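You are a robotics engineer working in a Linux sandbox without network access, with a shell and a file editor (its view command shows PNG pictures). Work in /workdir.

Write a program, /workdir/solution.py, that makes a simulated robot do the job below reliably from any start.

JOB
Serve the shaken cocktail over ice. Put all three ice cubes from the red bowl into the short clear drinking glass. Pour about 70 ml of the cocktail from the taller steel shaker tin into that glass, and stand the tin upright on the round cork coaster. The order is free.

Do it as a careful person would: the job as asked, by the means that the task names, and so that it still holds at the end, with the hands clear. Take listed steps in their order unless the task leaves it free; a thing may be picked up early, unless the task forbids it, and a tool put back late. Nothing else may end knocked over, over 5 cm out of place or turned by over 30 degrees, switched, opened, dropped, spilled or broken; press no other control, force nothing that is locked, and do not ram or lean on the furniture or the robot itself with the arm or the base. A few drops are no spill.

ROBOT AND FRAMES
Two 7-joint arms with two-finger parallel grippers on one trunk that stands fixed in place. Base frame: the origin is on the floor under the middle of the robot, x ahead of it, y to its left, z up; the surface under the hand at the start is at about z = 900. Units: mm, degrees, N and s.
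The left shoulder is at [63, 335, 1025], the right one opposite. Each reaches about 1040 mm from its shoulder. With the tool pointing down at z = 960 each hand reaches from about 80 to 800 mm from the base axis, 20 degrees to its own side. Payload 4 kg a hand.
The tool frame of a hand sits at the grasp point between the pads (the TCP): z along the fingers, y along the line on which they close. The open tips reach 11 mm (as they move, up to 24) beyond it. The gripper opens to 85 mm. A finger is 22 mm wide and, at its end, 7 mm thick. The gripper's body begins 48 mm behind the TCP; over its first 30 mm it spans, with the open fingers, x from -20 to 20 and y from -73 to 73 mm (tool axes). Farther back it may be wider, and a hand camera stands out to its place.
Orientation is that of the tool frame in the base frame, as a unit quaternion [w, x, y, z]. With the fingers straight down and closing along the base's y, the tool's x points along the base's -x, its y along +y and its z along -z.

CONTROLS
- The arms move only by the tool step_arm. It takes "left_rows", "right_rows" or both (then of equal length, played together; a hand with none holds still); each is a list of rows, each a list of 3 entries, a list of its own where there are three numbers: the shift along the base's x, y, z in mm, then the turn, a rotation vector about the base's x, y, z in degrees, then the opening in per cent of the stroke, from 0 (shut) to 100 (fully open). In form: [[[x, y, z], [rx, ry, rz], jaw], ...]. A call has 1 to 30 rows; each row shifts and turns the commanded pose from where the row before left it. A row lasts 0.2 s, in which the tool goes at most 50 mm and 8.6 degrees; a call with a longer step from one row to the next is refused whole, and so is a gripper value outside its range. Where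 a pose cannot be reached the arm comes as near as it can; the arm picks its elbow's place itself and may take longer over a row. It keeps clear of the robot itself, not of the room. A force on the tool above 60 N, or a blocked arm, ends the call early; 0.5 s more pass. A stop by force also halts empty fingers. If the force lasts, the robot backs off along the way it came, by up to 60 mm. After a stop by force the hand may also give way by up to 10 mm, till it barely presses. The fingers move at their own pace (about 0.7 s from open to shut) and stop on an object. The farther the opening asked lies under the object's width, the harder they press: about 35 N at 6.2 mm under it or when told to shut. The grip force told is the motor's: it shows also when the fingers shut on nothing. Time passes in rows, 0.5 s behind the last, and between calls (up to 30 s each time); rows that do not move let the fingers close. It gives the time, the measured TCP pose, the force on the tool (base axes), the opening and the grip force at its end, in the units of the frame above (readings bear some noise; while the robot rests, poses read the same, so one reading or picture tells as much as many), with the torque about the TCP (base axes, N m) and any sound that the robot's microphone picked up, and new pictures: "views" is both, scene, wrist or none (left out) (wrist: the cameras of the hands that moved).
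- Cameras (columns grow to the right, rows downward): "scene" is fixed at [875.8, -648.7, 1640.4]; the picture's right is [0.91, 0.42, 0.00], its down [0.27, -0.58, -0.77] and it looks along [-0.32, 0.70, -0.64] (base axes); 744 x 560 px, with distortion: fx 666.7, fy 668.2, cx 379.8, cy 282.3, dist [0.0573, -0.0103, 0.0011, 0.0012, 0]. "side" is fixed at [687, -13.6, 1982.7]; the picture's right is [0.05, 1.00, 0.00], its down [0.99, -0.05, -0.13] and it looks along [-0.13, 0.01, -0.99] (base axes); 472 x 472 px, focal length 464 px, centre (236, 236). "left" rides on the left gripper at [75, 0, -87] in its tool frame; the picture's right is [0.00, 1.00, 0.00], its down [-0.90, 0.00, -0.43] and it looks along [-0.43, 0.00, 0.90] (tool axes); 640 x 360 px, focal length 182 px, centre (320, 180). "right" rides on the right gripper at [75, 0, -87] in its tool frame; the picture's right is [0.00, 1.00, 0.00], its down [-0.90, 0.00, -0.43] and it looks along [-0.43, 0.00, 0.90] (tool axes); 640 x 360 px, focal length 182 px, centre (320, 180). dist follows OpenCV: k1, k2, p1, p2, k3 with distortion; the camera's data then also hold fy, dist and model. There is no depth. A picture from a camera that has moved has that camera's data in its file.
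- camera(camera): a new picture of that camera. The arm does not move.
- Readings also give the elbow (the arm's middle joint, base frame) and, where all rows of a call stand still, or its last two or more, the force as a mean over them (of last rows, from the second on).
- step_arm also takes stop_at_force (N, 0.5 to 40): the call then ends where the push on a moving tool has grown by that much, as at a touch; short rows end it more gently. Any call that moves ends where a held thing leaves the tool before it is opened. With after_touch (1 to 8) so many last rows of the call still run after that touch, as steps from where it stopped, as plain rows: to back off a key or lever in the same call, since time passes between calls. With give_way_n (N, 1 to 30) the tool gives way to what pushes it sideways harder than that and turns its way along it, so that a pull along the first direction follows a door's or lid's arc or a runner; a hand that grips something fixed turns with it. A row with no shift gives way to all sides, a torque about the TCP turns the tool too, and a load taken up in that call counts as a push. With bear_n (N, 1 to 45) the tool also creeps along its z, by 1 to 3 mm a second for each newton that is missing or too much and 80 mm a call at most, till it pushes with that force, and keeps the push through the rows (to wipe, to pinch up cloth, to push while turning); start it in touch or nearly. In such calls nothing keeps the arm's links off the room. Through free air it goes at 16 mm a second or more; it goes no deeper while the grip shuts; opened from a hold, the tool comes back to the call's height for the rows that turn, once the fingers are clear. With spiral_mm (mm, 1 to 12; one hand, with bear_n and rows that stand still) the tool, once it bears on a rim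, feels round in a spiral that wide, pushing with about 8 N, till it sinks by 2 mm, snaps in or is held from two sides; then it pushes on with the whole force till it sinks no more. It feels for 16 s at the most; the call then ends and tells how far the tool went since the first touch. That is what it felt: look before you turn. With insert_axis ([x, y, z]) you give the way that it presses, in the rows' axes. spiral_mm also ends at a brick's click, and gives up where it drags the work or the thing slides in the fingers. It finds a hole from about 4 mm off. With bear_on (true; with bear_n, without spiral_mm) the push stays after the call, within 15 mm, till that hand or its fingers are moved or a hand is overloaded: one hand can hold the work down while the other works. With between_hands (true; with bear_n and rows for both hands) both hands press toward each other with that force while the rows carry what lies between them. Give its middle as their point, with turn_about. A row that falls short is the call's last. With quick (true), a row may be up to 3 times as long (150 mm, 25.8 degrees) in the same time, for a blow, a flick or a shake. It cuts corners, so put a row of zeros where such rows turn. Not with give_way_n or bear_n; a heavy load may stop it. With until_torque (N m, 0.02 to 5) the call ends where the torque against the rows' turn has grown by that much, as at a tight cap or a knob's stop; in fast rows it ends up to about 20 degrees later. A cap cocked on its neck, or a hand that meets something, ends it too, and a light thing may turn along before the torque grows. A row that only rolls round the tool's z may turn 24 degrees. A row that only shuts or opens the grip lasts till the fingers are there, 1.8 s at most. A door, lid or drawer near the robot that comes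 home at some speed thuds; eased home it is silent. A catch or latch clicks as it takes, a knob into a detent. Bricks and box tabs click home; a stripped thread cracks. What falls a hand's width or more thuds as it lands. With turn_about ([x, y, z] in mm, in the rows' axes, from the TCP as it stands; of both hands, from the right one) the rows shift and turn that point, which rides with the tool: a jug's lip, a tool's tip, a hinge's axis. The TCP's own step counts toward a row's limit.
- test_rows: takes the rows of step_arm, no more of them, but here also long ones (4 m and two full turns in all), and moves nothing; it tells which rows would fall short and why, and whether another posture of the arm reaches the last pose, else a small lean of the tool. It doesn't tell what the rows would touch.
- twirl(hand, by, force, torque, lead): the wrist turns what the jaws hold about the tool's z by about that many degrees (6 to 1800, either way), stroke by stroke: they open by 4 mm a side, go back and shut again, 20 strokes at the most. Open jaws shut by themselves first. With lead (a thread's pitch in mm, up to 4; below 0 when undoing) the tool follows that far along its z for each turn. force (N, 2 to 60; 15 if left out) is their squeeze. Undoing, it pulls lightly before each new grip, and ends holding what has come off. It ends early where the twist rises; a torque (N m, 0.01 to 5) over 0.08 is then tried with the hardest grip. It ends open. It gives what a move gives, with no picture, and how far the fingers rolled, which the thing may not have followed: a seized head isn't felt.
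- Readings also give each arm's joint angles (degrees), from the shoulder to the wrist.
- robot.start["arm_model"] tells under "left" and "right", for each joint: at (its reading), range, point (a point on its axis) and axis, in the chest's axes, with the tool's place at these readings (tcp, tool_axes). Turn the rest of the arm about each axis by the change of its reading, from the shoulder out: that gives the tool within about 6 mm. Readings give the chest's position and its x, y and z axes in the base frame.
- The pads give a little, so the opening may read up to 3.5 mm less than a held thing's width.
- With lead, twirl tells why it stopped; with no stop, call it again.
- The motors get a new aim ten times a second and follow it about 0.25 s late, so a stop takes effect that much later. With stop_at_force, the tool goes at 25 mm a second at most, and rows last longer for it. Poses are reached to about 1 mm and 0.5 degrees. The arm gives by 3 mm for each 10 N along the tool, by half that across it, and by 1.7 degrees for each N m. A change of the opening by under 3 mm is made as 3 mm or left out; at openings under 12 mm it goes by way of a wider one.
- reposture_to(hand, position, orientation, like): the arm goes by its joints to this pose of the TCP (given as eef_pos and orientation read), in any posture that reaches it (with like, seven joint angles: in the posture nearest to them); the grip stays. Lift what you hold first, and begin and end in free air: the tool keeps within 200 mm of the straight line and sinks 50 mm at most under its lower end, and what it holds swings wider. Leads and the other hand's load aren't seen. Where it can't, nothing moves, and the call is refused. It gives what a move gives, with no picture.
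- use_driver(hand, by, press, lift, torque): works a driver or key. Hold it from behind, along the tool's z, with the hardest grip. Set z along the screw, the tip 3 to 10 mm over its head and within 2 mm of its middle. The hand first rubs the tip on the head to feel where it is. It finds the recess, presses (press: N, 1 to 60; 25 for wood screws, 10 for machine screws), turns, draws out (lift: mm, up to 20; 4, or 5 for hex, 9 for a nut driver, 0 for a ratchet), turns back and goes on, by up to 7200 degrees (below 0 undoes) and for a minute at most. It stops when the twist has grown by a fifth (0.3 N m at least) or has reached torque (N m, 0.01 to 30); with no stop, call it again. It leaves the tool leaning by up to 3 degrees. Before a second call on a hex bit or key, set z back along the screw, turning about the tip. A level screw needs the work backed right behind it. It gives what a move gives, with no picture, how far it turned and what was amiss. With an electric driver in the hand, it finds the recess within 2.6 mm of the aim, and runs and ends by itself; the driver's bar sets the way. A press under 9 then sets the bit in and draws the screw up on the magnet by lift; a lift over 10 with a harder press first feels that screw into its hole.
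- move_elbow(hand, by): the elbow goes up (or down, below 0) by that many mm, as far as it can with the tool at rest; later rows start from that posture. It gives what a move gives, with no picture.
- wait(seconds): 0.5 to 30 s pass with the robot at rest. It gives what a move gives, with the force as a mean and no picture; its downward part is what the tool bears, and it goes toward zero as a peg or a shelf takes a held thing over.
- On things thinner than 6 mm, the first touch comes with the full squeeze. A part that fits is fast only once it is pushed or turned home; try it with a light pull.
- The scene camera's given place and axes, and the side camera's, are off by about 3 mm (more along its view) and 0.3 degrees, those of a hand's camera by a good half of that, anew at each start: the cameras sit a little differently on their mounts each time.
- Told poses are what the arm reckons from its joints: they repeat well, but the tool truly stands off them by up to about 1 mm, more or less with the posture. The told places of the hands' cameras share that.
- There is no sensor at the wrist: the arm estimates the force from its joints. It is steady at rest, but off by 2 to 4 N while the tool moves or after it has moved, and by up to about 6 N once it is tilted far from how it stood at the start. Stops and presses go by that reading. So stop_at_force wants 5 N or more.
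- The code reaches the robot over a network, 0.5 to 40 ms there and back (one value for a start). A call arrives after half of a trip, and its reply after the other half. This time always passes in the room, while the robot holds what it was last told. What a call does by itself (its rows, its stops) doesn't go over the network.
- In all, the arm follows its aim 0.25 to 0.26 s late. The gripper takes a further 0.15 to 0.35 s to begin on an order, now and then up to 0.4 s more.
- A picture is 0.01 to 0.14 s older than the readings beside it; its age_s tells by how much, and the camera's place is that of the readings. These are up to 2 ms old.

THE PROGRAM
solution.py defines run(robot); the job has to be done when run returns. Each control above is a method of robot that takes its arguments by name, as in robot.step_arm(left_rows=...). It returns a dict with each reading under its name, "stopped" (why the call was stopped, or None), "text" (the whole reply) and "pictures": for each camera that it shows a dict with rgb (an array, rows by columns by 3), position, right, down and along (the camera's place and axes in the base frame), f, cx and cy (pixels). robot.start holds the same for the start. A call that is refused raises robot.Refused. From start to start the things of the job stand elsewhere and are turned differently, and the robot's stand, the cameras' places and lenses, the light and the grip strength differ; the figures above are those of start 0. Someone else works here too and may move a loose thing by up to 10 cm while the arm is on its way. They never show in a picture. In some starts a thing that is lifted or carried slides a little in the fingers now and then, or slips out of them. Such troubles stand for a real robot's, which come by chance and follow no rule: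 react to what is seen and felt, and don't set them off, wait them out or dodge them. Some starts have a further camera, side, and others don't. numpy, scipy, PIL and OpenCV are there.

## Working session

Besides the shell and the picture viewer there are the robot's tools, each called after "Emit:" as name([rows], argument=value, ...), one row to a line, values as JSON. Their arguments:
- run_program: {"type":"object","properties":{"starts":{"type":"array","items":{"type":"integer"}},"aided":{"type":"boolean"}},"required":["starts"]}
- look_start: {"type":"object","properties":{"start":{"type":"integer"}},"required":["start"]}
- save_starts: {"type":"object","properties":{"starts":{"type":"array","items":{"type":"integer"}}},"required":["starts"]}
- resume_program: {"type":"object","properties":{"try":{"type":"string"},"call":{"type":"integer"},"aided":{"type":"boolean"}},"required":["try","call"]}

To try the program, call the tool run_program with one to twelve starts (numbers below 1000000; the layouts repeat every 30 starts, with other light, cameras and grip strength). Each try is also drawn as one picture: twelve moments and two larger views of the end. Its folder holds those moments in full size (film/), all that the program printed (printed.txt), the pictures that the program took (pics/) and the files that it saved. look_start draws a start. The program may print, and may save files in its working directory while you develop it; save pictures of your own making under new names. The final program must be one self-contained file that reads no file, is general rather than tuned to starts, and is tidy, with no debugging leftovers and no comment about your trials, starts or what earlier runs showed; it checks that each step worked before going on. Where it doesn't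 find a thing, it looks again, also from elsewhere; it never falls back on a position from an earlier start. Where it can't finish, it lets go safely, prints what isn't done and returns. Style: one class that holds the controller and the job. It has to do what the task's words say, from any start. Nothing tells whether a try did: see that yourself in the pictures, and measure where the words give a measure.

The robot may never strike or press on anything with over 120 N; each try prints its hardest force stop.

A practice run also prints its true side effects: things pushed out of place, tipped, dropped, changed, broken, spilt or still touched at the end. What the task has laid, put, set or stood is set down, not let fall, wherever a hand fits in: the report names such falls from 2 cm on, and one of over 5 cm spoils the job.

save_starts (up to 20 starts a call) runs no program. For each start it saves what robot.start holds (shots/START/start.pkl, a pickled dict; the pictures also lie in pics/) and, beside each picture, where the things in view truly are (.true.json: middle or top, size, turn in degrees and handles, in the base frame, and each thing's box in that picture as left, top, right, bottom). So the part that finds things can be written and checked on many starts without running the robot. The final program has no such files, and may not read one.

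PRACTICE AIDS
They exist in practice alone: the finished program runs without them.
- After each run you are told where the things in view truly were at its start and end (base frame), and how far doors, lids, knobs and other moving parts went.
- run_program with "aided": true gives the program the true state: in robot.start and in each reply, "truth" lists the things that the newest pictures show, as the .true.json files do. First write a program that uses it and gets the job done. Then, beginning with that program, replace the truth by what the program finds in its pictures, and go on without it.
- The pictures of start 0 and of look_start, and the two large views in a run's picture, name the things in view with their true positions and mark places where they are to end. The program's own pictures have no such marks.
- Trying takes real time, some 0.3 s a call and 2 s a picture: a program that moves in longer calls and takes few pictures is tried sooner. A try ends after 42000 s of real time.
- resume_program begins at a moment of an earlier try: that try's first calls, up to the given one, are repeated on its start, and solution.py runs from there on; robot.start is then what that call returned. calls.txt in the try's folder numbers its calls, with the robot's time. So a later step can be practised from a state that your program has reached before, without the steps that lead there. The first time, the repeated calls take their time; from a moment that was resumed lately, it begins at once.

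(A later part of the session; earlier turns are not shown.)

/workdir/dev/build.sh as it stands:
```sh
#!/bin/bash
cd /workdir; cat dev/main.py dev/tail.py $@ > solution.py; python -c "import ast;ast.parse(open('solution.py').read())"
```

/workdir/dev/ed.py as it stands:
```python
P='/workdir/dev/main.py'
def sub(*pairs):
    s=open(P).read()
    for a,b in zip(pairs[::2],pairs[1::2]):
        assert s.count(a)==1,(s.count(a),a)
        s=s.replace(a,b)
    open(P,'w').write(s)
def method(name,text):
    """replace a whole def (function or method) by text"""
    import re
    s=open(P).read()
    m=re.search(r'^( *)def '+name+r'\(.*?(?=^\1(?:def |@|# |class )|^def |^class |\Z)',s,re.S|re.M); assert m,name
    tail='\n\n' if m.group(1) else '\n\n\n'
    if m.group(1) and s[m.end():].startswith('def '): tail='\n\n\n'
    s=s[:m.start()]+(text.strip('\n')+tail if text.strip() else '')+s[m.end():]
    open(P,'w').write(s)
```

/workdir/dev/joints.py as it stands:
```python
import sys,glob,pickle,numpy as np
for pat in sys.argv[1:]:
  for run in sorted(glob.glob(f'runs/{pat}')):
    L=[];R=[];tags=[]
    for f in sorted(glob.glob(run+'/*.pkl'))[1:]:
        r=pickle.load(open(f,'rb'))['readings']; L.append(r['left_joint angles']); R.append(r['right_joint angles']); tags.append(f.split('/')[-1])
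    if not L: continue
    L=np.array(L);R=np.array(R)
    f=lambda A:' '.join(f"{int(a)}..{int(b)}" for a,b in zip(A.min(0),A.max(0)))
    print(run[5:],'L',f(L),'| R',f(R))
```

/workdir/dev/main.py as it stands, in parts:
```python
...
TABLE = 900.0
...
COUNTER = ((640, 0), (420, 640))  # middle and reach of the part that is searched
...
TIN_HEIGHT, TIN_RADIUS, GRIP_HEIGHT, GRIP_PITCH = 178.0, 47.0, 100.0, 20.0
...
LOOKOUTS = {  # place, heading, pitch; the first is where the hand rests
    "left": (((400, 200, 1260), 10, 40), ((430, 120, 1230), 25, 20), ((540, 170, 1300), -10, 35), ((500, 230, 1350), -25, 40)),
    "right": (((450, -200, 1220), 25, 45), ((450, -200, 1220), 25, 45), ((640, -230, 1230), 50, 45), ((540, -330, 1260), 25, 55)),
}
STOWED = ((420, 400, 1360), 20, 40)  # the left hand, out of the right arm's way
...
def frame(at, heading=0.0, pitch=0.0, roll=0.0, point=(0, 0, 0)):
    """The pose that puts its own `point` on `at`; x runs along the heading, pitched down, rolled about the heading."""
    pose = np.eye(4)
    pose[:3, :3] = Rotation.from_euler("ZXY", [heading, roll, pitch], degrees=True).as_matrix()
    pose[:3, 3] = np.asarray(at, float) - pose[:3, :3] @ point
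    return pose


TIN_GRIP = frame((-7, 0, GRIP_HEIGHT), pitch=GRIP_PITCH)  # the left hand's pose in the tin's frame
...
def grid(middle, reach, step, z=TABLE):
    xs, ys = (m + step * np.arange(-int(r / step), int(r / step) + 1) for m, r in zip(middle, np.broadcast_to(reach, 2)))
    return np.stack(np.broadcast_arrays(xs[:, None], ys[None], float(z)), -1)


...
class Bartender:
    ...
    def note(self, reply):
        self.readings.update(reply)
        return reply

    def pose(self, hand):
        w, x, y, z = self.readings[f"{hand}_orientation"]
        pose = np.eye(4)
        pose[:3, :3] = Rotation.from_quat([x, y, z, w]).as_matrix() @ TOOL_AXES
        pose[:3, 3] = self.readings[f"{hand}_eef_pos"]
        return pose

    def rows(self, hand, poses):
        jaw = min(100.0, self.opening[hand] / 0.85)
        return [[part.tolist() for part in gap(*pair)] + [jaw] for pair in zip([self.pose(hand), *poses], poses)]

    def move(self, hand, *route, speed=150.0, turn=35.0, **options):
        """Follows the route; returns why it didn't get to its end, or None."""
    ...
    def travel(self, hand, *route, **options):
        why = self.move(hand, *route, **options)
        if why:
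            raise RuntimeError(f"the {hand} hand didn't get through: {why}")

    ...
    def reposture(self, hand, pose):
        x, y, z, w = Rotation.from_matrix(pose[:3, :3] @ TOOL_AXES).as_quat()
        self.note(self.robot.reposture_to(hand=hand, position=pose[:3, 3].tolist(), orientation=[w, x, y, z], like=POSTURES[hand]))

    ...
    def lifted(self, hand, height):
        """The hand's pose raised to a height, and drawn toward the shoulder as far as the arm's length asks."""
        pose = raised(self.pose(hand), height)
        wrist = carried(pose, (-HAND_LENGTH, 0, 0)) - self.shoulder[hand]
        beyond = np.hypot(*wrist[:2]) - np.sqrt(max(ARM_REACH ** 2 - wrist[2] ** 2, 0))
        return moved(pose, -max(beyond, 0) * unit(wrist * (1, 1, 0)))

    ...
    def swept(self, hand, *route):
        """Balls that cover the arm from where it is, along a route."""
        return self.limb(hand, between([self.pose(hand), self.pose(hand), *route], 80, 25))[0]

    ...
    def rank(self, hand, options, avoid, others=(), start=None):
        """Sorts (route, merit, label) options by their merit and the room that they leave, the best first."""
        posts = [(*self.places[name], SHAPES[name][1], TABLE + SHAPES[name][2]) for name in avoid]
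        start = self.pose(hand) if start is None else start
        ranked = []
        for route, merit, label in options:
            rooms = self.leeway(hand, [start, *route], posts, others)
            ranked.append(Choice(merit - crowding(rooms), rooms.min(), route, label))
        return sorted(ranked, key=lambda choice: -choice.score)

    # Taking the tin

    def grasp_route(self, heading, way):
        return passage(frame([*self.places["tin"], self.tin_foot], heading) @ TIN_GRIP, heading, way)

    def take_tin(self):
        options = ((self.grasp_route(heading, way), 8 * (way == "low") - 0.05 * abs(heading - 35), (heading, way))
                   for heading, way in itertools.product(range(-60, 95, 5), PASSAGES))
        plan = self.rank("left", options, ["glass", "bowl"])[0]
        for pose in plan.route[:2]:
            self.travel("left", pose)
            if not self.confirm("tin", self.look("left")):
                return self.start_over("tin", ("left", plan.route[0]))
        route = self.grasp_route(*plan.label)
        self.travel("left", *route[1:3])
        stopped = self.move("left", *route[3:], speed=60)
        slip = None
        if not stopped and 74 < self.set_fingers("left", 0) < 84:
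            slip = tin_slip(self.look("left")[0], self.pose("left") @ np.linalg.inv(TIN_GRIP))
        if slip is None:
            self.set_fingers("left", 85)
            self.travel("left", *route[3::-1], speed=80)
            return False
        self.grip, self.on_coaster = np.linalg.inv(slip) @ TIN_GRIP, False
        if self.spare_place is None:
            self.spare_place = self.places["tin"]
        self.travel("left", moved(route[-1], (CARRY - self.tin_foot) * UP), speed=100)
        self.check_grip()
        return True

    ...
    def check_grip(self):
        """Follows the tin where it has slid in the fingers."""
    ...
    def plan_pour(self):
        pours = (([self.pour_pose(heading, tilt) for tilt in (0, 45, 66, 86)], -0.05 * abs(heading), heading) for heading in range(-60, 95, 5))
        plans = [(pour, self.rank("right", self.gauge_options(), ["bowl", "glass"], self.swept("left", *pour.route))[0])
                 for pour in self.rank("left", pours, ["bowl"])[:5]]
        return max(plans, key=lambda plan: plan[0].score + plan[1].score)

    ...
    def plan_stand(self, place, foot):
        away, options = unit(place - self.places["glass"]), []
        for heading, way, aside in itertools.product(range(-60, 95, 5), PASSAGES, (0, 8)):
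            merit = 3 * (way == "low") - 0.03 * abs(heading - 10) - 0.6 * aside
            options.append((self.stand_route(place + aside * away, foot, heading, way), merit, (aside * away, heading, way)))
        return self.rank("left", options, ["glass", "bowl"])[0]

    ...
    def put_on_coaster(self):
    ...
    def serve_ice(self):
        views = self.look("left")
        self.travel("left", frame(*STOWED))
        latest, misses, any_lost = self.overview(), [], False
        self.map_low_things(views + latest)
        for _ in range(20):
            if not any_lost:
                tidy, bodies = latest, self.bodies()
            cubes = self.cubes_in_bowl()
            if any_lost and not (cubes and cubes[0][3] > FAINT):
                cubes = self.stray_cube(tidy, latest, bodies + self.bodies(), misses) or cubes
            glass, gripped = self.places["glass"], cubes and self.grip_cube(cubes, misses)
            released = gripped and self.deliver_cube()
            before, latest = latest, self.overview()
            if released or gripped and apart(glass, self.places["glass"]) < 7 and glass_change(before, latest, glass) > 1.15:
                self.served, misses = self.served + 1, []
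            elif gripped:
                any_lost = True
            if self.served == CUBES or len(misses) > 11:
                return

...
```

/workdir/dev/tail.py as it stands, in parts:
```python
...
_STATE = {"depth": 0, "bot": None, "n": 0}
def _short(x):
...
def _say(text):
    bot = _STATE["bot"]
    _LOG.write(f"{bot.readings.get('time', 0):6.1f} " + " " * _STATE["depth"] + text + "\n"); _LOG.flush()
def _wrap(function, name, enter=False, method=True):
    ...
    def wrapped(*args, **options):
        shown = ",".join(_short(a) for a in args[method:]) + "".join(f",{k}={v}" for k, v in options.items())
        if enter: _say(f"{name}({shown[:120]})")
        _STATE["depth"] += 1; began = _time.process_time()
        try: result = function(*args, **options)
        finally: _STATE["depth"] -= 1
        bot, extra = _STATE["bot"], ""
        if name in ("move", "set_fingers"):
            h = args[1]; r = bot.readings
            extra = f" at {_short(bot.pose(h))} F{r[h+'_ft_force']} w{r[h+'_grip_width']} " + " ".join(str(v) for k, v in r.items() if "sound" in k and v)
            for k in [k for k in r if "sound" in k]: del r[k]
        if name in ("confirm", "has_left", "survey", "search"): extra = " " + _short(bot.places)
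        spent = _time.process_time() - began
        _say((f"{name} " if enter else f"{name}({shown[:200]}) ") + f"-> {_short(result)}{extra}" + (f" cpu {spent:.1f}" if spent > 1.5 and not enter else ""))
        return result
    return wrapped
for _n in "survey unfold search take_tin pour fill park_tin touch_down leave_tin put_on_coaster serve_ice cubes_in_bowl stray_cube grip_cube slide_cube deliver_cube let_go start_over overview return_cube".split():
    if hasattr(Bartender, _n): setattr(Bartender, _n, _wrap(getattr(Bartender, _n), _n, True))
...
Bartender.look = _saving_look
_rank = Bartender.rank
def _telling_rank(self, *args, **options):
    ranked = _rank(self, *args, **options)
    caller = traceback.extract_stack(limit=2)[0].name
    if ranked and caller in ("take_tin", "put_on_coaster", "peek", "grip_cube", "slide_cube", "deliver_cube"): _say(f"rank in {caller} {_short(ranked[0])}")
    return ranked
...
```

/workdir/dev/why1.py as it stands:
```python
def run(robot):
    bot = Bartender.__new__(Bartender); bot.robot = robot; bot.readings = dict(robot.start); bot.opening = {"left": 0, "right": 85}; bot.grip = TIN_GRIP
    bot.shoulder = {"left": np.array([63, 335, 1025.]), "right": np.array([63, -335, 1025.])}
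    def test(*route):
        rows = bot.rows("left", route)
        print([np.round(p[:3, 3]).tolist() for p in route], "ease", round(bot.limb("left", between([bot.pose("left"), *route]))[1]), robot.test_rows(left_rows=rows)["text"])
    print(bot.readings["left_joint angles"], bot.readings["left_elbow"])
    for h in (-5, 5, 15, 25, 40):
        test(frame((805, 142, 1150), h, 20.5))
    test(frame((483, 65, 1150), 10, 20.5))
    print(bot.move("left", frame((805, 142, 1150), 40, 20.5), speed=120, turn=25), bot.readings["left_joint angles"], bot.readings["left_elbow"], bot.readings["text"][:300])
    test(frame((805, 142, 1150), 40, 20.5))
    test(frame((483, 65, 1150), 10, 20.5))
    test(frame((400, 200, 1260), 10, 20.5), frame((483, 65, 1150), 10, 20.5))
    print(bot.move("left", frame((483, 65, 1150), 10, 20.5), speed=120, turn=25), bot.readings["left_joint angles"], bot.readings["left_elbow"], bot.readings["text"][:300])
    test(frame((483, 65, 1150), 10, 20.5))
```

```bash
cd /workdir; cp dev/main.py dev/main_034.py; cat > /tmp/e.py <<'EOF'
import sys; sys.path.insert(0,'/workdir/dev')
from ed import *
method('rest','''
    def withdraw(self, hand, pose):
        """Takes a hand to a pose in free air; without the tin, by another posture where the present one falls short."""
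        if hand == "left" and self.grip is not None:
            self.travel(hand, pose)
        elif self.move(hand, pose):
            self.reposture(hand, pose)

    def rest(self, hand):
        place, heading, pitch = LOOKOUTS[hand][0]
        self.move(hand, self.lifted(hand, 1230 if hand == "left" else 1130))
        self.withdraw(hand, frame(place, heading, GRIP_PITCH if hand == "left" and self.grip is not None else pitch))

    def regain_posture(self):
        """Brings the left arm to rest with its elbow up."""
        self.rest("right")
        self.rest("left")
        if self.grip is None:
            self.reposture("left", self.pose("left"))
        else:
            self.note(self.robot.move_elbow(hand="left", by=150))
''')
sub('''    # Taking the tin

''','''    def can_follow(self, choice):
        """Whether the left arm's joints allow a route from its present posture."""
        verdict = self.robot.test_rows(left_rows=self.rows("left", choice.route))["text"]
        return "fall short" not in verdict or "other arm" in verdict

    def left_choices(self, options, avoid, others=()):
        """Ranked options for the left hand, first those that its arm can follow, if need be from a better posture."""
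        options = list(options)
        ranked = self.rank("left", options, avoid, others)
        if not self.can_follow(ranked[0]):
            self.regain_posture()
            ranked = self.rank("left", options, avoid, others)
        return [choice for choice in ranked[:12] if choice.room > min(ranked[0].room - 1, 10) and self.can_follow(choice)] or ranked

    # Taking the tin

''',
'''plan = self.rank("left", options, ["glass", "bowl"])[0]''','''plan = self.left_choices(options, ["glass", "bowl"], self.swept("right"))[0]''',
'''for pour in self.rank("left", pours, ["bowl"])[:5]]''','''for pour in self.left_choices(pours, ["bowl"])[:5]]''',
'''        return self.rank("left", options, ["glass", "bowl"])[0]''','''        return self.left_choices(options, ["glass", "bowl"])[0]''',
'''        self.travel("left", frame(*STOWED))''','''        self.withdraw("left", frame(*STOWED))''')
EOF
python /tmp/e.py
python - <<'EOF'
s=open('/workdir/dev/tail.py').read()
s=s.replace('start_over overview return_cube"','start_over overview return_cube regain_posture"')
s=s.replace('''_rank = Bartender.rank
''','''_follow = Bartender.can_follow
def _telling_follow(self, choice):
    ok = _follow(self, choice)
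    if not ok: _say(f"CAN'T follow {_short(choice)} " + self.robot.test_rows(left_rows=self.rows("left", choice.route))["text"][:170])
    return ok
Bartender.can_follow = _telling_follow
_rank = Bartender.rank
''')
s=s.replace('("take_tin", "put_on_coaster", "peek"','("left_choices", "put_on_coaster", "peek"')
s=s.replace('''w{r[h+'_grip_width']} " +''','''w{r[h+'_grip_width']} j{[int(a) for a in r[h+'_joint angles']]} " +''')
open('/workdir/dev/tail.py','w').write(s)
EOF
dev/build.sh dev/shifts.py; cat dev/drops.py; cat dev/brief.py; cat dev/stray.sh
```

```text
_carry = Bartender.carry
_DROPPED = set()
def _dropping_carry(self, *route, speed=180):
    if len(route) == 3 and apart(self.pose("right")[:, 3], self.places["glass"]) > 200 and self.served not in _DROPPED:
        _DROPPED.add(self.served)
        rng = np.random.default_rng(int(self.places["glass"][0]) + self.served)
        poses = between([self.pose("right"), *route], 36, 8)
        k = int(len(poses) * ((0.05, 0.35, 0.6)[self.served] + 0.3 * rng.random()))
        rows = self.rows("right", poses[:k + 3])
        for row in rows[k:]: row[2] = 55
        self.note(self.robot.step_arm(right_rows=rows))
        _say(f"FORCED DROP at {_short(self.pose('right'))}")
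        self.set_fingers("right", 18)
        return False
    return _carry(self, *route, speed=speed)
Bartender.carry = _dropping_carry
_look2 = Bartender.look
def _truth_look(self, *cameras):
    views = _look2(self, *cameras)
    if "scene" in cameras:
        found = {}
        for c in cameras:
            if c in self.robot.start["pictures"] and c in ("scene", "right"):
                T = self.robot.camera(camera=c).get("truth") or []
                for t in (T.get("things", T) if isinstance(T, dict) else T):
                    if t["name"] == "ice cube": found[tuple(t["centre"])] = (t["yaw"], t.get("tilt"))
        _say(f"TRUE {found}")
    return views
Bartender.look = _truth_look
import sys,re,glob
for pat in sys.argv[1:]:
  for d in sorted(glob.glob('/workdir/runs/'+pat)):
    L=open(d+'/log.txt').read().splitlines(); print('==',d.split('/')[-1])
    g=lambda p:[m.groups() if len(m.groups())>1 else m.group(1) for l in L if (m:=re.search(p,l))]
    print(' rooms',' '.join(f'{a[:9]}:{b}' for a,b in g(r'(?:rank in |  )(take_tin|plan_pour|plan_stand|put_on_coaster|plan_drop|grip_cube|slide_cube|deliver_cube)(?:\(.*\) -> \[?| )Choice\(.*?room (-?\d+)')),'watch',g(r'plan_pour.*Choice.*Choice\(.*?room (-?\d+)'))
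    print(' sight',' '.join(f"{b[:2]}{a[2:]}" for a,b in [(re.search(r'\[([\d.]+)',l).group(1),re.search(r'\((\w+),',n).group(1)) for l,n in zip(L,L[1:]) if 'peak in sight' in l]))
    print(' level',' '.join(x[:-3] for x in g(r'drink_level.*-> (.*)') if x!='0.00'),'| cork',g(r'  cork (.*)'),'| change',g(r'glass_change.*-> (.*)'),'| cubes',[re.findall(r'(-?[\d.]+)\]',x) for x in g(r'find_cubes.*-> (.*)')])
    print(' slips',' '.join(x.replace(' h-0','').replace(' h0','').replace(' r0.0','') for x in g(r'tin_slip.*-> (.*)')),'w',g(r'set_fingers\(right,18\) -> ([\d.]+)'))
    for l in L:
        if re.search(r'search|start_over\(|let_go|stray|slide|fell short|(?<!the force on the tool changed by as much as was asked)stopped in(?!.*left hand\): the force on the tool changed by as)|thud|clink|sound|(cube|tin|pour|coaster|fill) -> False|has_left.*-> True|confirm.*-> False',l): print('  !',l[:190])
#!/bin/bash
# compact story of the ice phase
sed -n '/serve_ice()/,$p' runs/$1/log.txt | grep -E "FORCED|peak in stray|stray_cube ->|grip_cube ->|deliver_cube ->|slide_cube|rank in grip|stopped in|fell short|confirm\(bowl.*False|search|TRUE|find_cubes" | awk '/TRUE/{sub(/^ *[0-9.]+ +/,""); if($0==last) next; last=$0} {print}' | sed -e 's/ \+/ /g' -e 's/\.0\b//g' -e 's/(\[view[^)]*)//' -e 's/stopped in row.* at </STOP </' -e "s/{'tin.*'bowl'/bowl/" | cut -c1-${2:-190}
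```

Emit:
run_program(starts=[51,64,69], aided=true)

```text
start 51: the program ran to its end; ended at 305 s after 280 calls; force stops 0; side effects: none; picture: runs/035_start51/film.png
truly, at the start (base frame, mm): ice cube middle [629.0, -250.0, 916.0], turned 90.0 degrees; cocktail glass middle [637.0, 112.0, 958.0], turned 172.0 degrees; ice cube middle [658.0, -247.0, 916.0], turned 90.0 degrees; ice cube middle [598.0, -250.0, 917.0], turned 90.0 degrees; large shaker tin middle [490.0, 68.0, 989.0], turned -17.0 degrees; coaster middle [810.0, 143.0, 903.0], turned -106.0 degrees; rosemary sprig middle [453.0, 264.0, 904.0], turned -30.0 degrees; rosemary sprig middle [464.0, 309.0, 922.0], turned 166.0 degrees; rosemary sprig middle [508.0, 249.0, 909.0], turned -11.0 degrees; rosemary sprig middle [448.0, 314.0, 904.0], turned -53.0 degrees; cocktail strainer middle [507.0, -115.0, 908.0], turned 116.0 degrees; rosemary sprig middle [508.0, 307.0, 922.0], turned -100.0 degrees; rosemary sprig middle [486.0, 308.0, 913.0], turned 175.0 degrees; rosemary sprig middle [490.0, 304.0, 904.0], turned -54.0 degrees; rosemary sprig middle [482.0, 332.0, 911.0], turned 174.0 degrees; rosemary sprig middle [534.0, 297.0, 904.0], turned -55.0 degrees
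truly, at the end (base frame, mm): ice cube middle [625.0, 118.0, 928.0], turned 70.0 degrees; cocktail glass middle [637.0, 112.0, 958.0], turned 172.0 degrees; ice cube middle [627.0, 107.0, 953.0], turned 72.0 degrees; ice cube middle [648.0, 109.0, 930.0], turned 70.0 degrees; large shaker tin middle [808.0, 147.0, 995.0], turned 24.0 degrees; coaster middle [810.0, 143.0, 903.0], turned -106.0 degrees; twist-off cap middle [562.0, 528.0, 1124.0], turned 74.0 degrees; cocktail strainer middle [507.0, -115.0, 908.0], turned 116.0 degrees; red ice bowl middle [627.0, -250.0, 948.0], turned 89.0 degrees; twist-off cap middle [544.0, 624.0, 1124.0], turned 42.0 degrees; black pestle middle [407.0, -428.0, 946.0], turned 123.0 degrees; rosemary sprig middle [391.0, -443.0, 934.0], turned 117.0 degrees; whiskey bottle middle [603.0, 430.0, 1058.0], turned 68.0 degrees; white mortar middle [416.0, -444.0, 925.0], turned 90.0 degrees; syrup bottle middle [461.0, 496.0, 997.0], turned 70.0 degrees; wooden muddler middle [580.0, -433.0, 921.0], turned -86.0 degrees
t=304.5 poured 72.9 served 3 coaster True side False

start 64: the program ran to its end; ended at 306 s after 309 calls; force stops 0; side effects: none; picture: runs/035_start64/film.png
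truly, at the start (base frame, mm): ice cube middle [629.0, -250.0, 916.0], turned 90.0 degrees; cocktail glass middle [638.0, 127.0, 958.0], turned 106.0 degrees; ice cube middle [658.0, -247.0, 916.0], turned 90.0 degrees; ice cube middle [598.0, -250.0, 917.0], turned 90.0 degrees; large shaker tin middle [427.0, 65.0, 989.0], turned 139.0 degrees; coaster middle [769.0, 226.0, 903.0], turned -125.0 degrees; rosemary sprig middle [391.0, -443.0, 934.0], turned 117.0 degrees; black pestle middle [407.0, -428.0, 946.0], turned 123.0 degrees; small shaker tin middle [513.0, -582.0, 970.0], turned 90.0 degrees; white mortar middle [416.0, -444.0, 925.0], turned 90.0 degrees; rosemary sprig middle [453.0, 264.0, 904.0], turned -30.0 degrees; rosemary sprig middle [508.0, 249.0, 909.0], turned -11.0 degrees; rosemary sprig middle [464.0, 309.0, 922.0], turned 166.0 degrees; rosemary sprig middle [508.0, 307.0, 922.0], turned -100.0 degrees; rosemary sprig middle [448.0, 314.0, 904.0], turned -53.0 degrees; rosemary sprig middle [486.0, 308.0, 913.0], turned 175.0 degrees
truly, at the end (base frame, mm): ice cube middle [638.0, 114.0, 949.0], turned 91.0 degrees; cocktail glass middle [638.0, 127.0, 958.0], turned 105.0 degrees; ice cube middle [629.0, 115.0, 974.0], turned 146.0 degrees; large shaker tin middle [767.0, 230.0, 995.0], turned 93.0 degrees; coaster middle [769.0, 226.0, 903.0], turned -125.0 degrees; twist-off cap middle [562.0, 528.0, 1124.0], turned 74.0 degrees; cocktail strainer middle [507.0, -115.0, 908.0], turned 116.0 degrees; red ice bowl middle [630.0, -247.0, 948.0], turned 91.0 degrees; twist-off cap middle [544.0, 624.0, 1124.0], turned 42.0 degrees; black pestle middle [407.0, -428.0, 946.0], turned 123.0 degrees; whiskey bottle middle [603.0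, 430.0, 1058.0], turned 68.0 degrees; white mortar middle [416.0, -444.0, 925.0], turned 90.0 degrees; syrup bottle middle [461.0, 496.0, 997.0], turned 70.0 degrees; wooden muddler middle [580.0, -433.0, 921.0], turned -86.0 degrees; stripped rosemary stalk middle [715.0, -185.0, 901.0], turned -115.0 degrees; cream soda bottle middle [562.0, 528.0, 1012.0], turned 74.0 degrees
t=306.2 poured 67.7 served 3 coaster True side False

start 69: the program ran to its end; ended at 287 s after 280 calls; force stops 0; side effects: none; picture: runs/035_start69/film.png
truly, at the start (base frame, mm): ice cube middle [529.0, -200.0, 916.0], turned 90.0 degrees; cocktail glass middle [655.0, 146.0, 958.0], turned -6.0 degrees; ice cube middle [558.0, -197.0, 916.0], turned 90.0 degrees; ice cube middle [498.0, -200.0, 917.0], turned 90.0 degrees; large shaker tin middle [428.0, 182.0, 989.0], turned -103.0 degrees; coaster middle [769.0, 247.0, 903.0], turned 78.0 degrees; cocktail strainer middle [407.0, -66.0, 908.0], turned 116.0 degrees; red ice bowl middle [528.0, -197.0, 948.0], turned 90.0 degrees; rosemary sprig middle [408.0, 299.0, 909.0], turned -11.0 degrees; rosemary sprig middle [353.0, 314.0, 904.0], turned -30.0 degrees; rosemary sprig middle [408.0, 357.0, 922.0], turned -100.0 degrees; black pestle middle [307.0, -378.0, 946.0], turned 123.0 degrees; rosemary sprig middle [364.0, 358.0, 922.0], turned 166.0 degrees; rosemary sprig middle [387.0, 357.0, 913.0], turned 175.0 degrees; rosemary sprig middle [291.0, -393.0, 934.0], turned 117.0 degrees; rosemary sprig middle [390.0, 353.0, 904.0], turned -54.0 degrees
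truly, at the end (base frame, mm): cocktail glass middle [655.0, 146.0, 958.0], turned -6.0 degrees; ice cube middle [665.0, 153.0, 955.0], turned 129.0 degrees; large shaker tin middle [772.0, 250.0, 995.0], turned -128.0 degrees; coaster middle [769.0, 247.0, 903.0], turned 78.0 degrees; red ice bowl middle [532.0, -198.0, 948.0], turned 91.0 degrees; twist-off cap middle [462.0, 578.0, 1124.0], turned 74.0 degrees; cocktail strainer middle [407.0, -66.0, 908.0], turned 116.0 degrees; wooden muddler middle [480.0, -383.0, 921.0], turned -86.0 degrees; whiskey bottle middle [504.0, 480.0, 1058.0], turned 68.0 degrees; black pestle middle [307.0, -378.0, 946.0], turned 123.0 degrees; stripped rosemary stalk middle [615.0, -135.0, 901.0], turned -115.0 degrees; twist-off cap middle [444.0, 674.0, 1124.0], turned 42.0 degrees; white mortar middle [316.0, -394.0, 925.0], turned 90.0 degrees; glass citrus juicer middle [603.0, -11.0, 941.0], turned 174.0 degrees; cream soda bottle middle [462.0, 578.0, 1012.0], turned 74.0 degrees; syrup bottle middle [361.0, 546.0, 997.0], turned 70.0 degrees
t=287.0 poured 69.4 served 3 coaster True side False
```

```bash
cd /workdir; for s in 51 64 69; do echo == $s; grep -E "CAN'T|regain|reposture\(left|fell short|move\(left,<4[02]0,[24]00|plan_stand|plan_pour|rank in left" runs/035_start$s/log.txt | cut -c1-260; done; python dev/joints.py '035*'; cat dev/ends.py
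```

```text
== 51
  18.0   reposture(left,<430,120,1230.0 h25 p20.0 r0.0>) -> None
  18.0  rank in left_choices Choice(2.1,room 29,[10,low])
  23.3  rank in left_choices Choice(-2.0,room 33,[-60,low])
  34.9   rank in left_choices Choice(-282.6,room -33,60)
  34.9  plan_pour() -> [Choice(-282.6,room -33,60),Choice(-43.7,room 2,[110,25,125,1022])]
  41.0   rank in left_choices Choice(-3.6,room 38,-10)
  41.0  plan_pour() -> [Choice(-3.6,room 38,-10),Choice(7.0,room 30,[90,25,95,1022])]
  44.4   rank in left_choices Choice(-3.6,room 38,-10)
  44.4  plan_pour() -> [Choice(-3.6,room 38,-10),Choice(11.7,room 44,[90,35,125,1022])]
 119.2   rank in left_choices Choice(-18.8,room 12,[[0.0, 0.0],-10,level])
 119.2  plan_stand([759.94, 211.14],906.00) -> Choice(-18.8,room 12,[[0.0, 0.0],-10,level])
 123.5   rank in left_choices Choice(-21.0,room 10,[[0.0, 0.0],-20,level])
 123.5  plan_stand([809.94, 146.14],906.00) -> Choice(-21.0,room 10,[[0.0, 0.0],-20,level])
 144.9  move(left,<400,200,1260.0 h10 p40.0 r0.0>) -> None at <402,199,1259.7 h10 p40.4 r0.3> F[1.4, 0.6, 0.8] w85.0 j[109, -20, 31, 100, -119, -93, 96] 
 147.1  move(left,<420,400,1360.0 h20 p40.0 r0.0>) -> None at <419,401,1359.6 h20 p40.1 r-0.3> F[3.2, -1.8, -0.7] w85.0 j[88, -31, 25, 84, -114, -102, 122] 
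== 64
  19.1   reposture(left,<430,120,1230.0 h25 p20.0 r0.0>) -> None
  19.1  rank in left_choices Choice(7.8,room 81,[35,low])
  28.9    move(left,<400,200,1260.0 h10 p40.0 r0.0>) -> None at <400,200,1259.7 h10 p39.7 r-0.1> F[1.8, 1.9, 0.2] w85.1 j[53, -15, -3, 100, -134, -75, 109] 
  31.1  rank in left_choices Choice(7.6,room 73,[35,low])
  42.0   rank in left_choices Choice(-15.1,room 20,55)
  42.0  plan_pour() -> [Choice(-15.1,room 20,55),Choice(7.5,room 21,[100,25,125,1022])]
  47.5   rank in left_choices Choice(-2.3,room 57,-20)
  47.5  plan_pour() -> [Choice(-2.3,room 54,-15),Choice(12.7,room 55,[90,25,95,1022])]
  50.0   rank in left_choices Choice(-2.3,room 57,-20)
  50.0  plan_pour() -> [Choice(-2.3,room 57,-20),Choice(13.2,room 53,[90,35,125,1022])]
 122.7   rank in left_choices Choice(-9.6,room 21,[[0.0, 0.0],40,level])
 122.7  plan_stand([820.64, 164.34],906.00) -> Choice(-9.6,room 21,[[0.0, 0.0],40,level])
 129.9   rank in left_choices Choice(-13.7,room 20,[[0.0, 0.0],-10,level])
 129.9  plan_stand([770.64, 228.34],906.00) -> Choice(-13.7,room 20,[[0.0, 0.0],-10,level])
 153.1  move(left,<400,200,1260.0 h10 p40.0 r0.0>) -> None at <400,201,1260.7 h10 p39.7 r-0.2> F[1.0, -0.3, 0.0] w85.1 j[44, -15, -8, 100, 43, 73, -68] 
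 155.3  move(left,<420,400,1360.0 h20 p40.0 r0.0>) -> None at <420,400,1359.9 h20 p40.2 r-0.1> F[2.2, 0.4, -0.8] w85.1 j[43, -22, 16, 84, 40, 79, -39] 
== 69
  17.9   reposture(left,<430,120,1230.0 h25 p20.0 r0.0>) -> None
  17.9  rank in left_choices Choice(4.6,room 39,[45,low])
  23.9  rank in left_choices Choice(7.6,room 71,[35,low])
  34.5   rank in left_choices Choice(-40.0,room 6,55)
  34.5  plan_pour() -> [Choice(-40.0,room 6,55),Choice(2.0,room 18,[110,25,125,1022])]
  39.6   rank in left_choices Choice(-0.1,room 82,0)
  39.6  plan_pour() -> [Choice(-0.1,room 82,0),Choice(14.3,room 61,[90,25,125,1022])]
  42.5   rank in left_choices Choice(-0.1,room 82,0)
  42.5  plan_pour() -> [Choice(-0.1,room 82,0),Choice(14.7,room 60,[90,25,125,1022])]
 107.9   rank in left_choices Choice(-30.5,room 5,[[7.36, 3.14],-5,level])
 107.9  plan_stand([782.0, 203.07],906.00) -> Choice(-30.5,room 5,[[7.36, 3.14],-5,level])
 111.9   rank in left_choices Choice(-19.8,room 7,[[0.0, 0.0],10,level])
 111.9  plan_stand([772.0, 249.07],906.00) -> Choice(-19.8,room 7,[[0.0, 0.0],10,level])
 131.6  move(left,<400,200,1260.0 h10 p40.0 r0.0>) -> None at <400,201,1260.9 h10 p39.8 r-0.1> F[-2.1, 0.4, 2.3] w85.2 j[55, -15, -1, 100, -133, -76, 109] 
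 133.8  move(left,<420,400,1360.0 h20 p40.0 r0.0>) -> None at <420,400,1360.1 h20 p40.4 r-0.3> F[-3.4, -0.9, 0.7] w85.2 j[52, -23, 19, 84, -134, -82, 136] 
035_start51 L 59..170 -73..8 -12..130 84..137 -119..20 -102..7 32..122 | R -13..69 -16..68 -27..29 2..104 -91..26 47..105 -70..112
035_start64 L -16..68 -22..51 -28..20 43..131 -127..43 -107..79 -68..94 | R -14..37 -16..46 -25..27 41..108 -79..12 44..95 -24..109
035_start69 L 12..65 -23..36 -15..35 84..126 -134..-37 -97..-11 17..136 | R -14..34 -16..56 -28..25 30..104 -84..24 48..108 -35..116
import sys,glob,cv2,numpy as np,pickle; sys.path.insert(0,'/workdir/dev')
import main as M; from mont import mont
ims=[];lab=[]
for pat in sys.argv[1:]:
  for d in sorted(glob.glob('/workdir/runs/'+pat)):
    F=sorted(glob.glob(d+'/*_overview.pkl'))
    if not F: continue
    for f in (F[0],F[-1]):
        s=pickle.load(open(f,'rb')); v=M.prepare(s['pictures']['scene']); u,w,_=M.project(v,np.array([[*s['places']['glass'],955.]])); r=42
        ims.append(cv2.resize(v['rgb'][max(int(w[0])-r,0):int(w[0])+r,int(u[0])-r:int(u[0])+r,::-1],(190,190),interpolation=cv2.INTER_CUBIC)); lab.append(d.split('start')[-1])
    e=cv2.imread(sorted(glob.glob(d+'/film/*'))[-1]) if 0 else v['rgb'][...,::-1]
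    for n,r,z in (('bowl',80,950.),('coaster',70,970.)):
        u,w,_=M.project(v,np.array([[*s['places'][n],z]])); ims.append(cv2.resize(e[max(int(w[0])-r,0):int(w[0])+r,max(int(u[0])-r,0):int(u[0])+r],(190,190),interpolation=cv2.INTER_CUBIC)); lab.append('')
cv2.imwrite('/workdir/view/a.png',mont(ims,8,1,lab))
```

```bash
cd /workdir; grep -nE " 12[2-9]\.[0-9]| 130\." runs/033_start51/calls.txt | cut -c1-120 | head -30; head -3 runs/034_start51/calls.txt | cut -c1-200; head -3 runs/033_start51/calls.txt | cut -c1-200
```

```text
84:84 122.0 s step_arm
85:85 123.8 s step_arm
86:86 125.3 s step_arm
87:87 125.3 s camera
88:88 125.5 s camera
89:89 128.3 s step_arm
90:90 130.3 s step_arm
1 7.3 s reposture_to
2 18.0 s reposture_to
3 18.0 s camera
1 7.3 s reposture_to
2 18.0 s reposture_to
3 18.0 s camera
```

```bash
cd /workdir; cat > dev/why2.py <<'EOF'


def run(robot):
    bot = _STATE["bot"] = Bartender.__new__(Bartender)
    bot.robot, bot.readings, bot.opening, bot.grip = robot, dict(robot.start), {"left": 0, "right": 85}, TIN_GRIP
    robot.start["pictures"] = {"scene": None, "left": None, "right": None}
    bot.shoulder = {"left": np.array([63, 335, 1025.]), "right": np.array([63, -335, 1025.])}
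    bot.places = {k: np.array(v) for k, v in {'tin': [489.8, 66.54], 'glass': [636.46, 113.38], 'bowl': [628.0, -246.0], 'coaster': [809.94, 146.14]}.items()}
    bot.tall = np.array([(603 + 40 * np.cos(a), 430 + 40 * np.sin(a)) for a in np.arange(0, 6.3, 0.5)])
    bot.unseen, bot.tin_foot, bot.spare_place, bot.doubted, bot.on_coaster = False, TABLE, bot.places["tin"], None, False
    bot.counter = grid(*COUNTER, 5.0)
    print(bot.readings["left_joint angles"], bot.readings["left_elbow"])
    bot.check_grip()
    first = Bartender.can_follow
    def once(self, choice):
        Bartender.can_follow = first
        print("forced regain; real verdict", first(self, choice), choice.label)
        return False
    Bartender.can_follow = once
    regain = Bartender.regain_posture
    def told(self):
        regain(self); print("after regain", self.readings["left_joint angles"], self.readings["left_elbow"], self.readings["text"][-200:], _short(self.pose("left")))
    Bartender.regain_posture = told
    print(bot.put_on_coaster(), bot.on_coaster, bot.readings["left_joint angles"])
    bot.regain_posture()
EOF
dev/build.sh dev/why2.py
```

```text
(no output)
```

Emit:
resume_program(try="033_start51", call=89)

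```text
start 51: the program crashed; ended at 128 s after 1 calls; force stops 0; side effects: large tin is still touched; picture: runs/036_start51/film.png
truly, at the start (base frame, mm): ice cube middle [629.0, -250.0, 916.0], turned 90.0 degrees; cocktail glass middle [637.0, 112.0, 958.0], turned 172.0 degrees; ice cube middle [658.0, -247.0, 916.0], turned 90.0 degrees; ice cube middle [598.0, -250.0, 917.0], turned 90.0 degrees; large shaker tin middle [490.0, 68.0, 989.0], turned -17.0 degrees; coaster middle [810.0, 143.0, 903.0], turned -106.0 degrees; rosemary sprig middle [453.0, 264.0, 904.0], turned -30.0 degrees; rosemary sprig middle [464.0, 309.0, 922.0], turned 166.0 degrees; rosemary sprig middle [508.0, 249.0, 909.0], turned -11.0 degrees; rosemary sprig middle [448.0, 314.0, 904.0], turned -53.0 degrees; cocktail strainer middle [507.0, -115.0, 908.0], turned 116.0 degrees; rosemary sprig middle [508.0, 307.0, 922.0], turned -100.0 degrees; rosemary sprig middle [486.0, 308.0, 913.0], turned 175.0 degrees; rosemary sprig middle [490.0, 304.0, 904.0], turned -54.0 degrees; rosemary sprig middle [482.0, 332.0, 911.0], turned 174.0 degrees; rosemary sprig middle [534.0, 297.0, 904.0], turned -55.0 degrees
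truly, at the end (base frame, mm): ice cube middle [629.0, -250.0, 916.0], turned 90.0 degrees; cocktail glass middle [637.0, 112.0, 958.0], turned 172.0 degrees; ice cube middle [658.0, -247.0, 916.0], turned 90.0 degrees; ice cube middle [598.0, -250.0, 917.0], turned 90.0 degrees; large shaker tin middle [759.0, 211.0, 1138.0], turned 38.0 degrees; coaster middle [810.0, 143.0, 903.0], turned -106.0 degrees; red ice bowl middle [628.0, -247.0, 948.0], turned 90.0 degrees; stripped rosemary stalk middle [715.0, -185.0, 901.0], turned -115.0 degrees; glass citrus juicer middle [703.0, -60.0, 941.0], turned 174.0 degrees; lime half middle [690.0, 358.0, 913.0], turned 90.0 degrees; lime half middle [745.0, 383.0, 913.0], turned 140.0 degrees; whiskey bottle middle [603.0, 430.0, 1058.0], turned 68.0 degrees; cocktail strainer middle [507.0, -115.0, 908.0], turned 116.0 degrees; wooden muddler middle [580.0, -433.0, 921.0], turned -86.0 degrees; rosemary sprig middle [554.0, 321.0, 904.0], turned -62.0 degrees; rosemary sprig middle [534.0, 297.0, 904.0], turned -55.0 degrees
[142.5, -50.9, 89.8, 102.4, -58.0, -56.4, 94.3] [323.0, 517.1, 1295.2]
Traceback (most recent call last):
  File "solution.py", line 1251, in run
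    bot.check_grip()
    ~~~~~~~~~~~~~~^^
  File "solution.py", line 749, in check_grip
    slip = tin_slip(self.look("left")[0], self.tin_pose())
                    ~~~~~~~~~^^^^^^^^
  File "solution.py", line 1215, in _saving_look
    pickle.dump({"pictures": dict(zip(names, keep)), "places": dict(self.places), "grip": self.grip, "poured": self.poured,
                                                                                                               ^^^^^^^^^^^
AttributeError: 'Bartender' object has no attribute 'poured'. Did you mean: 'pour'?
```

```bash
cd /workdir; sed -i 's/    bot.counter = grid(\*COUNTER, 5.0)/    bot.counter, bot.poured = grid(*COUNTER, 5.0), 70/' dev/why2.py; dev/build.sh dev/why2.py
```

```text
(no output)
```

Emit:
resume_program(try="033_start51", call=89)

```text
start 51: the program ran to its end; ended at 167 s after 39 calls; force stops 0; side effects: none; picture: runs/037_start51/film.png
truly, at the start (base frame, mm): ice cube middle [629.0, -250.0, 916.0], turned 90.0 degrees; cocktail glass middle [637.0, 112.0, 958.0], turned 172.0 degrees; ice cube middle [658.0, -247.0, 916.0], turned 90.0 degrees; ice cube middle [598.0, -250.0, 917.0], turned 90.0 degrees; large shaker tin middle [490.0, 68.0, 989.0], turned -17.0 degrees; coaster middle [810.0, 143.0, 903.0], turned -106.0 degrees; rosemary sprig middle [453.0, 264.0, 904.0], turned -30.0 degrees; rosemary sprig middle [464.0, 309.0, 922.0], turned 166.0 degrees; rosemary sprig middle [508.0, 249.0, 909.0], turned -11.0 degrees; rosemary sprig middle [448.0, 314.0, 904.0], turned -53.0 degrees; cocktail strainer middle [507.0, -115.0, 908.0], turned 116.0 degrees; rosemary sprig middle [508.0, 307.0, 922.0], turned -100.0 degrees; rosemary sprig middle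 [486.0, 308.0, 913.0], turned 175.0 degrees; rosemary sprig middle [490.0, 304.0, 904.0], turned -54.0 degrees; rosemary sprig middle [482.0, 332.0, 911.0], turned 174.0 degrees; rosemary sprig middle [534.0, 297.0, 904.0], turned -55.0 degrees
truly, at the end (base frame, mm): ice cube middle [629.0, -250.0, 916.0], turned 90.0 degrees; cocktail glass middle [637.0, 112.0, 958.0], turned 172.0 degrees; ice cube middle [658.0, -247.0, 916.0], turned 90.0 degrees; ice cube middle [598.0, -250.0, 917.0], turned 90.0 degrees; large shaker tin middle [808.0, 145.0, 995.0], turned 83.0 degrees; coaster middle [810.0, 143.0, 903.0], turned -106.0 degrees; cocktail strainer middle [507.0, -115.0, 908.0], turned 116.0 degrees; red ice bowl middle [628.0, -247.0, 948.0], turned 90.0 degrees; rosemary sprig middle [464.0, 309.0, 922.0], turned 166.0 degrees; black pestle middle [407.0, -428.0, 946.0], turned 123.0 degrees; rosemary sprig middle [453.0, 264.0, 904.0], turned -30.0 degrees; rosemary sprig middle [508.0, 307.0, 922.0], turned -100.0 degrees; rosemary sprig middle [391.0, -443.0, 934.0], turned 117.0 degrees; rosemary sprig middle [508.0, 249.0, 909.0], turned -11.0 degrees; rosemary sprig middle [486.0, 308.0, 913.0], turned 175.0 degrees; rosemary sprig middle [448.0, 314.0, 904.0], turned -53.0 degrees
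[142.5, -50.9, 89.8, 102.4, -58.0, -56.4, 94.3] [323.0, 517.1, 1295.2]
forced regain; real verdict False (array([0., 0.]), 40, 'level')
after regain [108.9, -19.2, 23.7, 118.4, -103.7, -94.0, 77.0] [110.0, 456.8, 1423.1] right_joint angles: [2.7, -16.2, -4.7, 104.2, -18.1, 49.6, 24.0]
right_elbow: [-57.0, -341.0, 1428.9]
chest position: [0.0, 0.0, 1024.8]
chest axes: [[1.0, 0.0, 0.0], [0.0, 1.0, 0.0], [0.0, 0.0, 1.0]] <401,200,1259.4 h10 p20.2 r-0.1>
True True [91.2, -17.7, 20.8, 101.0, -124.3, -86.5, 100.2]
after regain [88.5, -17.5, 19.1, 100.9, -125.1, -85.6, 101.2] [63.0, 455.0, 1427.0] ght_joint angles: [-7.0, -16.7, -11.4, 104.3, -22.3, 50.5, 27.4]
right_elbow: [-62.0, -321.0, 1428.1]
chest position: [0.0, 0.0, 1024.8]
chest axes: [[1.0, 0.0, 0.0], [0.0, 1.0, 0.0], [0.0, 0.0, 1.0]] <400,200,1260.3 h10 p39.9 r0.0>
```

```bash
cd /workdir; cat > /tmp/e.py <<'EOF'
import sys; sys.path.insert(0,'/workdir/dev')
from ed import *
sub('''        if self.grip is None:
            self.reposture("left", self.pose("left"))
        else:
            self.note(self.robot.move_elbow(hand="left", by=150))
''','''        self.note(self.robot.move_elbow(hand="left", by=150))
        if self.grip is None:
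            self.reposture("left", self.pose("left"))
''')
EOF
python /tmp/e.py; dev/build.sh dev/drops.py
```

```text
(no output)
```

Emit:
run_program(starts=[16,74,10], aided=true)

```text
start 16: the program ran to its end; ended at 985 s after 761 calls; force stops 0; side effects: juicer was pushed out of place; picture: runs/038_start16/film.png
truly, at the start (base frame, mm): ice cube middle [629.0, -250.0, 916.0], turned 90.0 degrees; cocktail glass middle [666.0, 190.0, 958.0], turned 19.0 degrees; ice cube middle [658.0, -247.0, 916.0], turned 90.0 degrees; ice cube middle [598.0, -250.0, 917.0], turned 90.0 degrees; large shaker tin middle [421.0, 123.0, 989.0], turned -130.0 degrees; coaster middle [924.0, 286.0, 903.0], turned -30.0 degrees; rosemary sprig middle [453.0, 264.0, 904.0], turned -30.0 degrees; cocktail strainer middle [507.0, -115.0, 908.0], turned 116.0 degrees; rosemary sprig middle [464.0, 309.0, 922.0], turned 166.0 degrees; rosemary sprig middle [508.0, 249.0, 909.0], turned -11.0 degrees; rosemary sprig middle [448.0, 314.0, 904.0], turned -53.0 degrees; rosemary sprig middle [508.0, 307.0, 922.0], turned -100.0 degrees; rosemary sprig middle [486.0, 308.0, 913.0], turned 175.0 degrees; rosemary sprig middle [490.0, 304.0, 904.0], turned -54.0 degrees; rosemary sprig middle [482.0, 332.0, 911.0], turned 174.0 degrees; black pestle middle [407.0, -428.0, 946.0], turned 123.0 degrees
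truly, at the end (base frame, mm): cocktail glass middle [666.0, 190.0, 958.0], turned 19.0 degrees; ice cube middle [570.0, 45.0, 917.0], turned 99.0 degrees; ice cube middle [661.0, 182.0, 944.0], turned 51.0 degrees; large shaker tin middle [924.0, 286.0, 995.0], turned -155.0 degrees; coaster middle [924.0, 286.0, 903.0], turned -30.0 degrees; twist-off cap middle [562.0, 528.0, 1124.0], turned 74.0 degrees; cocktail strainer middle [507.0, -115.0, 908.0], turned 116.0 degrees; red ice bowl middle [641.0, -240.0, 948.0], turned 91.0 degrees; twist-off cap middle [544.0, 624.0, 1124.0], turned 42.0 degrees; black pestle middle [407.0, -428.0, 946.0], turned 123.0 degrees; whiskey bottle middle [603.0, 430.0, 1058.0], turned 68.0 degrees; white mortar middle [416.0, -444.0, 925.0], turned 90.0 degrees; syrup bottle middle [461.0, 496.0, 997.0], turned 70.0 degrees; wooden muddler middle [580.0, -433.0, 921.0], turned -86.0 degrees; stripped rosemary stalk middle [715.0, -185.0, 901.0], turned -115.0 degrees; cream soda bottle middle [562.0, 528.0, 1012.0], turned 74.0 degrees
Not done: only 2 of 3 ice cubes were put into the glass
t=984.4 poured 69.4 served 2 coaster True side True

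start 74: the program ran to its end; ended at 234 s after 235 calls; force stops 0; side effects: none; picture: runs/038_start74/film.png
truly, at the start (base frame, mm): ice cube middle [529.0, -200.0, 916.0], turned 90.0 degrees; cocktail glass middle [713.0, 148.0, 958.0], turned -133.0 degrees; ice cube middle [558.0, -197.0, 916.0], turned 90.0 degrees; ice cube middle [498.0, -200.0, 917.0], turned 90.0 degrees; large shaker tin middle [435.0, 169.0, 989.0], turned -20.0 degrees; coaster middle [751.0, 294.0, 903.0], turned 130.0 degrees; cocktail strainer middle [407.0, -66.0, 908.0], turned 116.0 degrees; red ice bowl middle [528.0, -197.0, 948.0], turned 90.0 degrees; rosemary sprig middle [353.0, 314.0, 904.0], turned -30.0 degrees; rosemary sprig middle [408.0, 299.0, 909.0], turned -11.0 degrees; rosemary sprig middle [364.0, 358.0, 922.0], turned 166.0 degrees; rosemary sprig middle [408.0, 357.0, 922.0], turned -100.0 degrees; rosemary sprig middle [387.0, 357.0, 913.0], turned 175.0 degrees; rosemary sprig middle [348.0, 364.0, 904.0], turned -53.0 degrees; rosemary sprig middle [390.0, 353.0, 904.0], turned -54.0 degrees; rosemary sprig middle [382.0, 382.0, 911.0], turned 174.0 degrees
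truly, at the end (base frame, mm): ice cube middle [506.0, -224.0, 916.0], turned 63.0 degrees; cocktail glass middle [713.0, 148.0, 958.0], turned -133.0 degrees; ice cube middle [509.0, -166.0, 919.0], turned -64.0 degrees; ice cube middle [547.0, -189.0, 918.0], turned 112.0 degrees; large shaker tin middle [749.0, 292.0, 995.0], turned -56.0 degrees; coaster middle [751.0, 294.0, 903.0], turned 130.0 degrees; red ice bowl middle [518.0, -198.0, 948.0], turned 92.0 degrees; cocktail strainer middle [407.0, -66.0, 908.0], turned 116.0 degrees; wooden muddler middle [480.0, -383.0, 921.0], turned -86.0 degrees; black pestle middle [307.0, -378.0, 946.0], turned 123.0 degrees; stripped rosemary stalk middle [615.0, -135.0, 901.0], turned -115.0 degrees; rosemary sprig middle [408.0, 299.0, 909.0], turned -11.0 degrees; rosemary sprig middle [408.0, 357.0, 922.0], turned -100.0 degrees; rosemary sprig middle [291.0, -393.0, 934.0], turned 117.0 degrees; rosemary sprig middle [353.0, 314.0, 904.0], turned -30.0 degrees; rosemary sprig middle [364.0, 358.0, 922.0], turned 166.0 degrees
Stopped: the right hand didn't get through: it fell short
Not done: only 0 of 3 ice cubes were put into the glass
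t=234.2 poured 71.2 served 0 coaster True side True

start 10: the program ran to its end; ended at 1010 s after 845 calls; force stops 0; side effects: none; picture: runs/038_start10/film.png
truly, at the start (base frame, mm): ice cube middle [579.0, -250.0, 916.0], turned 90.0 degrees; cocktail glass middle [811.0, 11.0, 958.0], turned 177.0 degrees; ice cube middle [608.0, -247.0, 916.0], turned 90.0 degrees; ice cube middle [548.0, -250.0, 917.0], turned 90.0 degrees; large shaker tin middle [488.0, 128.0, 989.0], turned 170.0 degrees; coaster middle [777.0, 201.0, 903.0], turned 56.0 degrees; cocktail strainer middle [457.0, -116.0, 908.0], turned 116.0 degrees; black pestle middle [357.0, -428.0, 946.0], turned 123.0 degrees; rosemary sprig middle [403.0, 264.0, 904.0], turned -30.0 degrees; rosemary sprig middle [458.0, 249.0, 909.0], turned -11.0 degrees; rosemary sprig middle [341.0, -443.0, 934.0], turned 117.0 degrees; rosemary sprig middle [414.0, 308.0, 922.0], turned 166.0 degrees; rosemary sprig middle [458.0, 307.0, 922.0], turned -100.0 degrees; rosemary sprig middle [437.0, 307.0, 913.0], turned 175.0 degrees; red ice bowl middle [578.0, -247.0, 948.0], turned 90.0 degrees; rosemary sprig middle [398.0, 314.0, 904.0], turned -53.0 degrees
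truly, at the end (base frame, mm): ice cube middle [721.0, -72.0, 930.0], turned -172.0 degrees; cocktail glass middle [811.0, 11.0, 958.0], turned 177.0 degrees; ice cube middle [800.0, 5.0, 938.0], turned 47.0 degrees; ice cube middle [822.0, 19.0, 939.0], turned 126.0 degrees; large shaker tin middle [778.0, 203.0, 995.0], turned 145.0 degrees; coaster middle [777.0, 201.0, 903.0], turned 56.0 degrees; twist-off cap middle [512.0, 528.0, 1124.0], turned 74.0 degrees; red ice bowl middle [578.0, -293.0, 948.0], turned 90.0 degrees; cocktail strainer middle [457.0, -116.0, 908.0], turned 116.0 degrees; twist-off cap middle [494.0, 624.0, 1124.0], turned 42.0 degrees; whiskey bottle middle [554.0, 430.0, 1058.0], turned 68.0 degrees; black pestle middle [357.0, -428.0, 946.0], turned 123.0 degrees; stripped rosemary stalk middle [665.0, -185.0, 901.0], turned -115.0 degrees; rosemary sprig middle [341.0, -443.0, 934.0], turned 117.0 degrees; wooden muddler middle [530.0, -433.0, 921.0], turned -86.0 degrees; glass citrus juicer middle [658.0, -64.0, 941.0], turned 172.0 degrees
Not done: only 2 of 3 ice cubes were put into the glass
t=1010.1 poured 69.4 served 2 coaster True side True
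```

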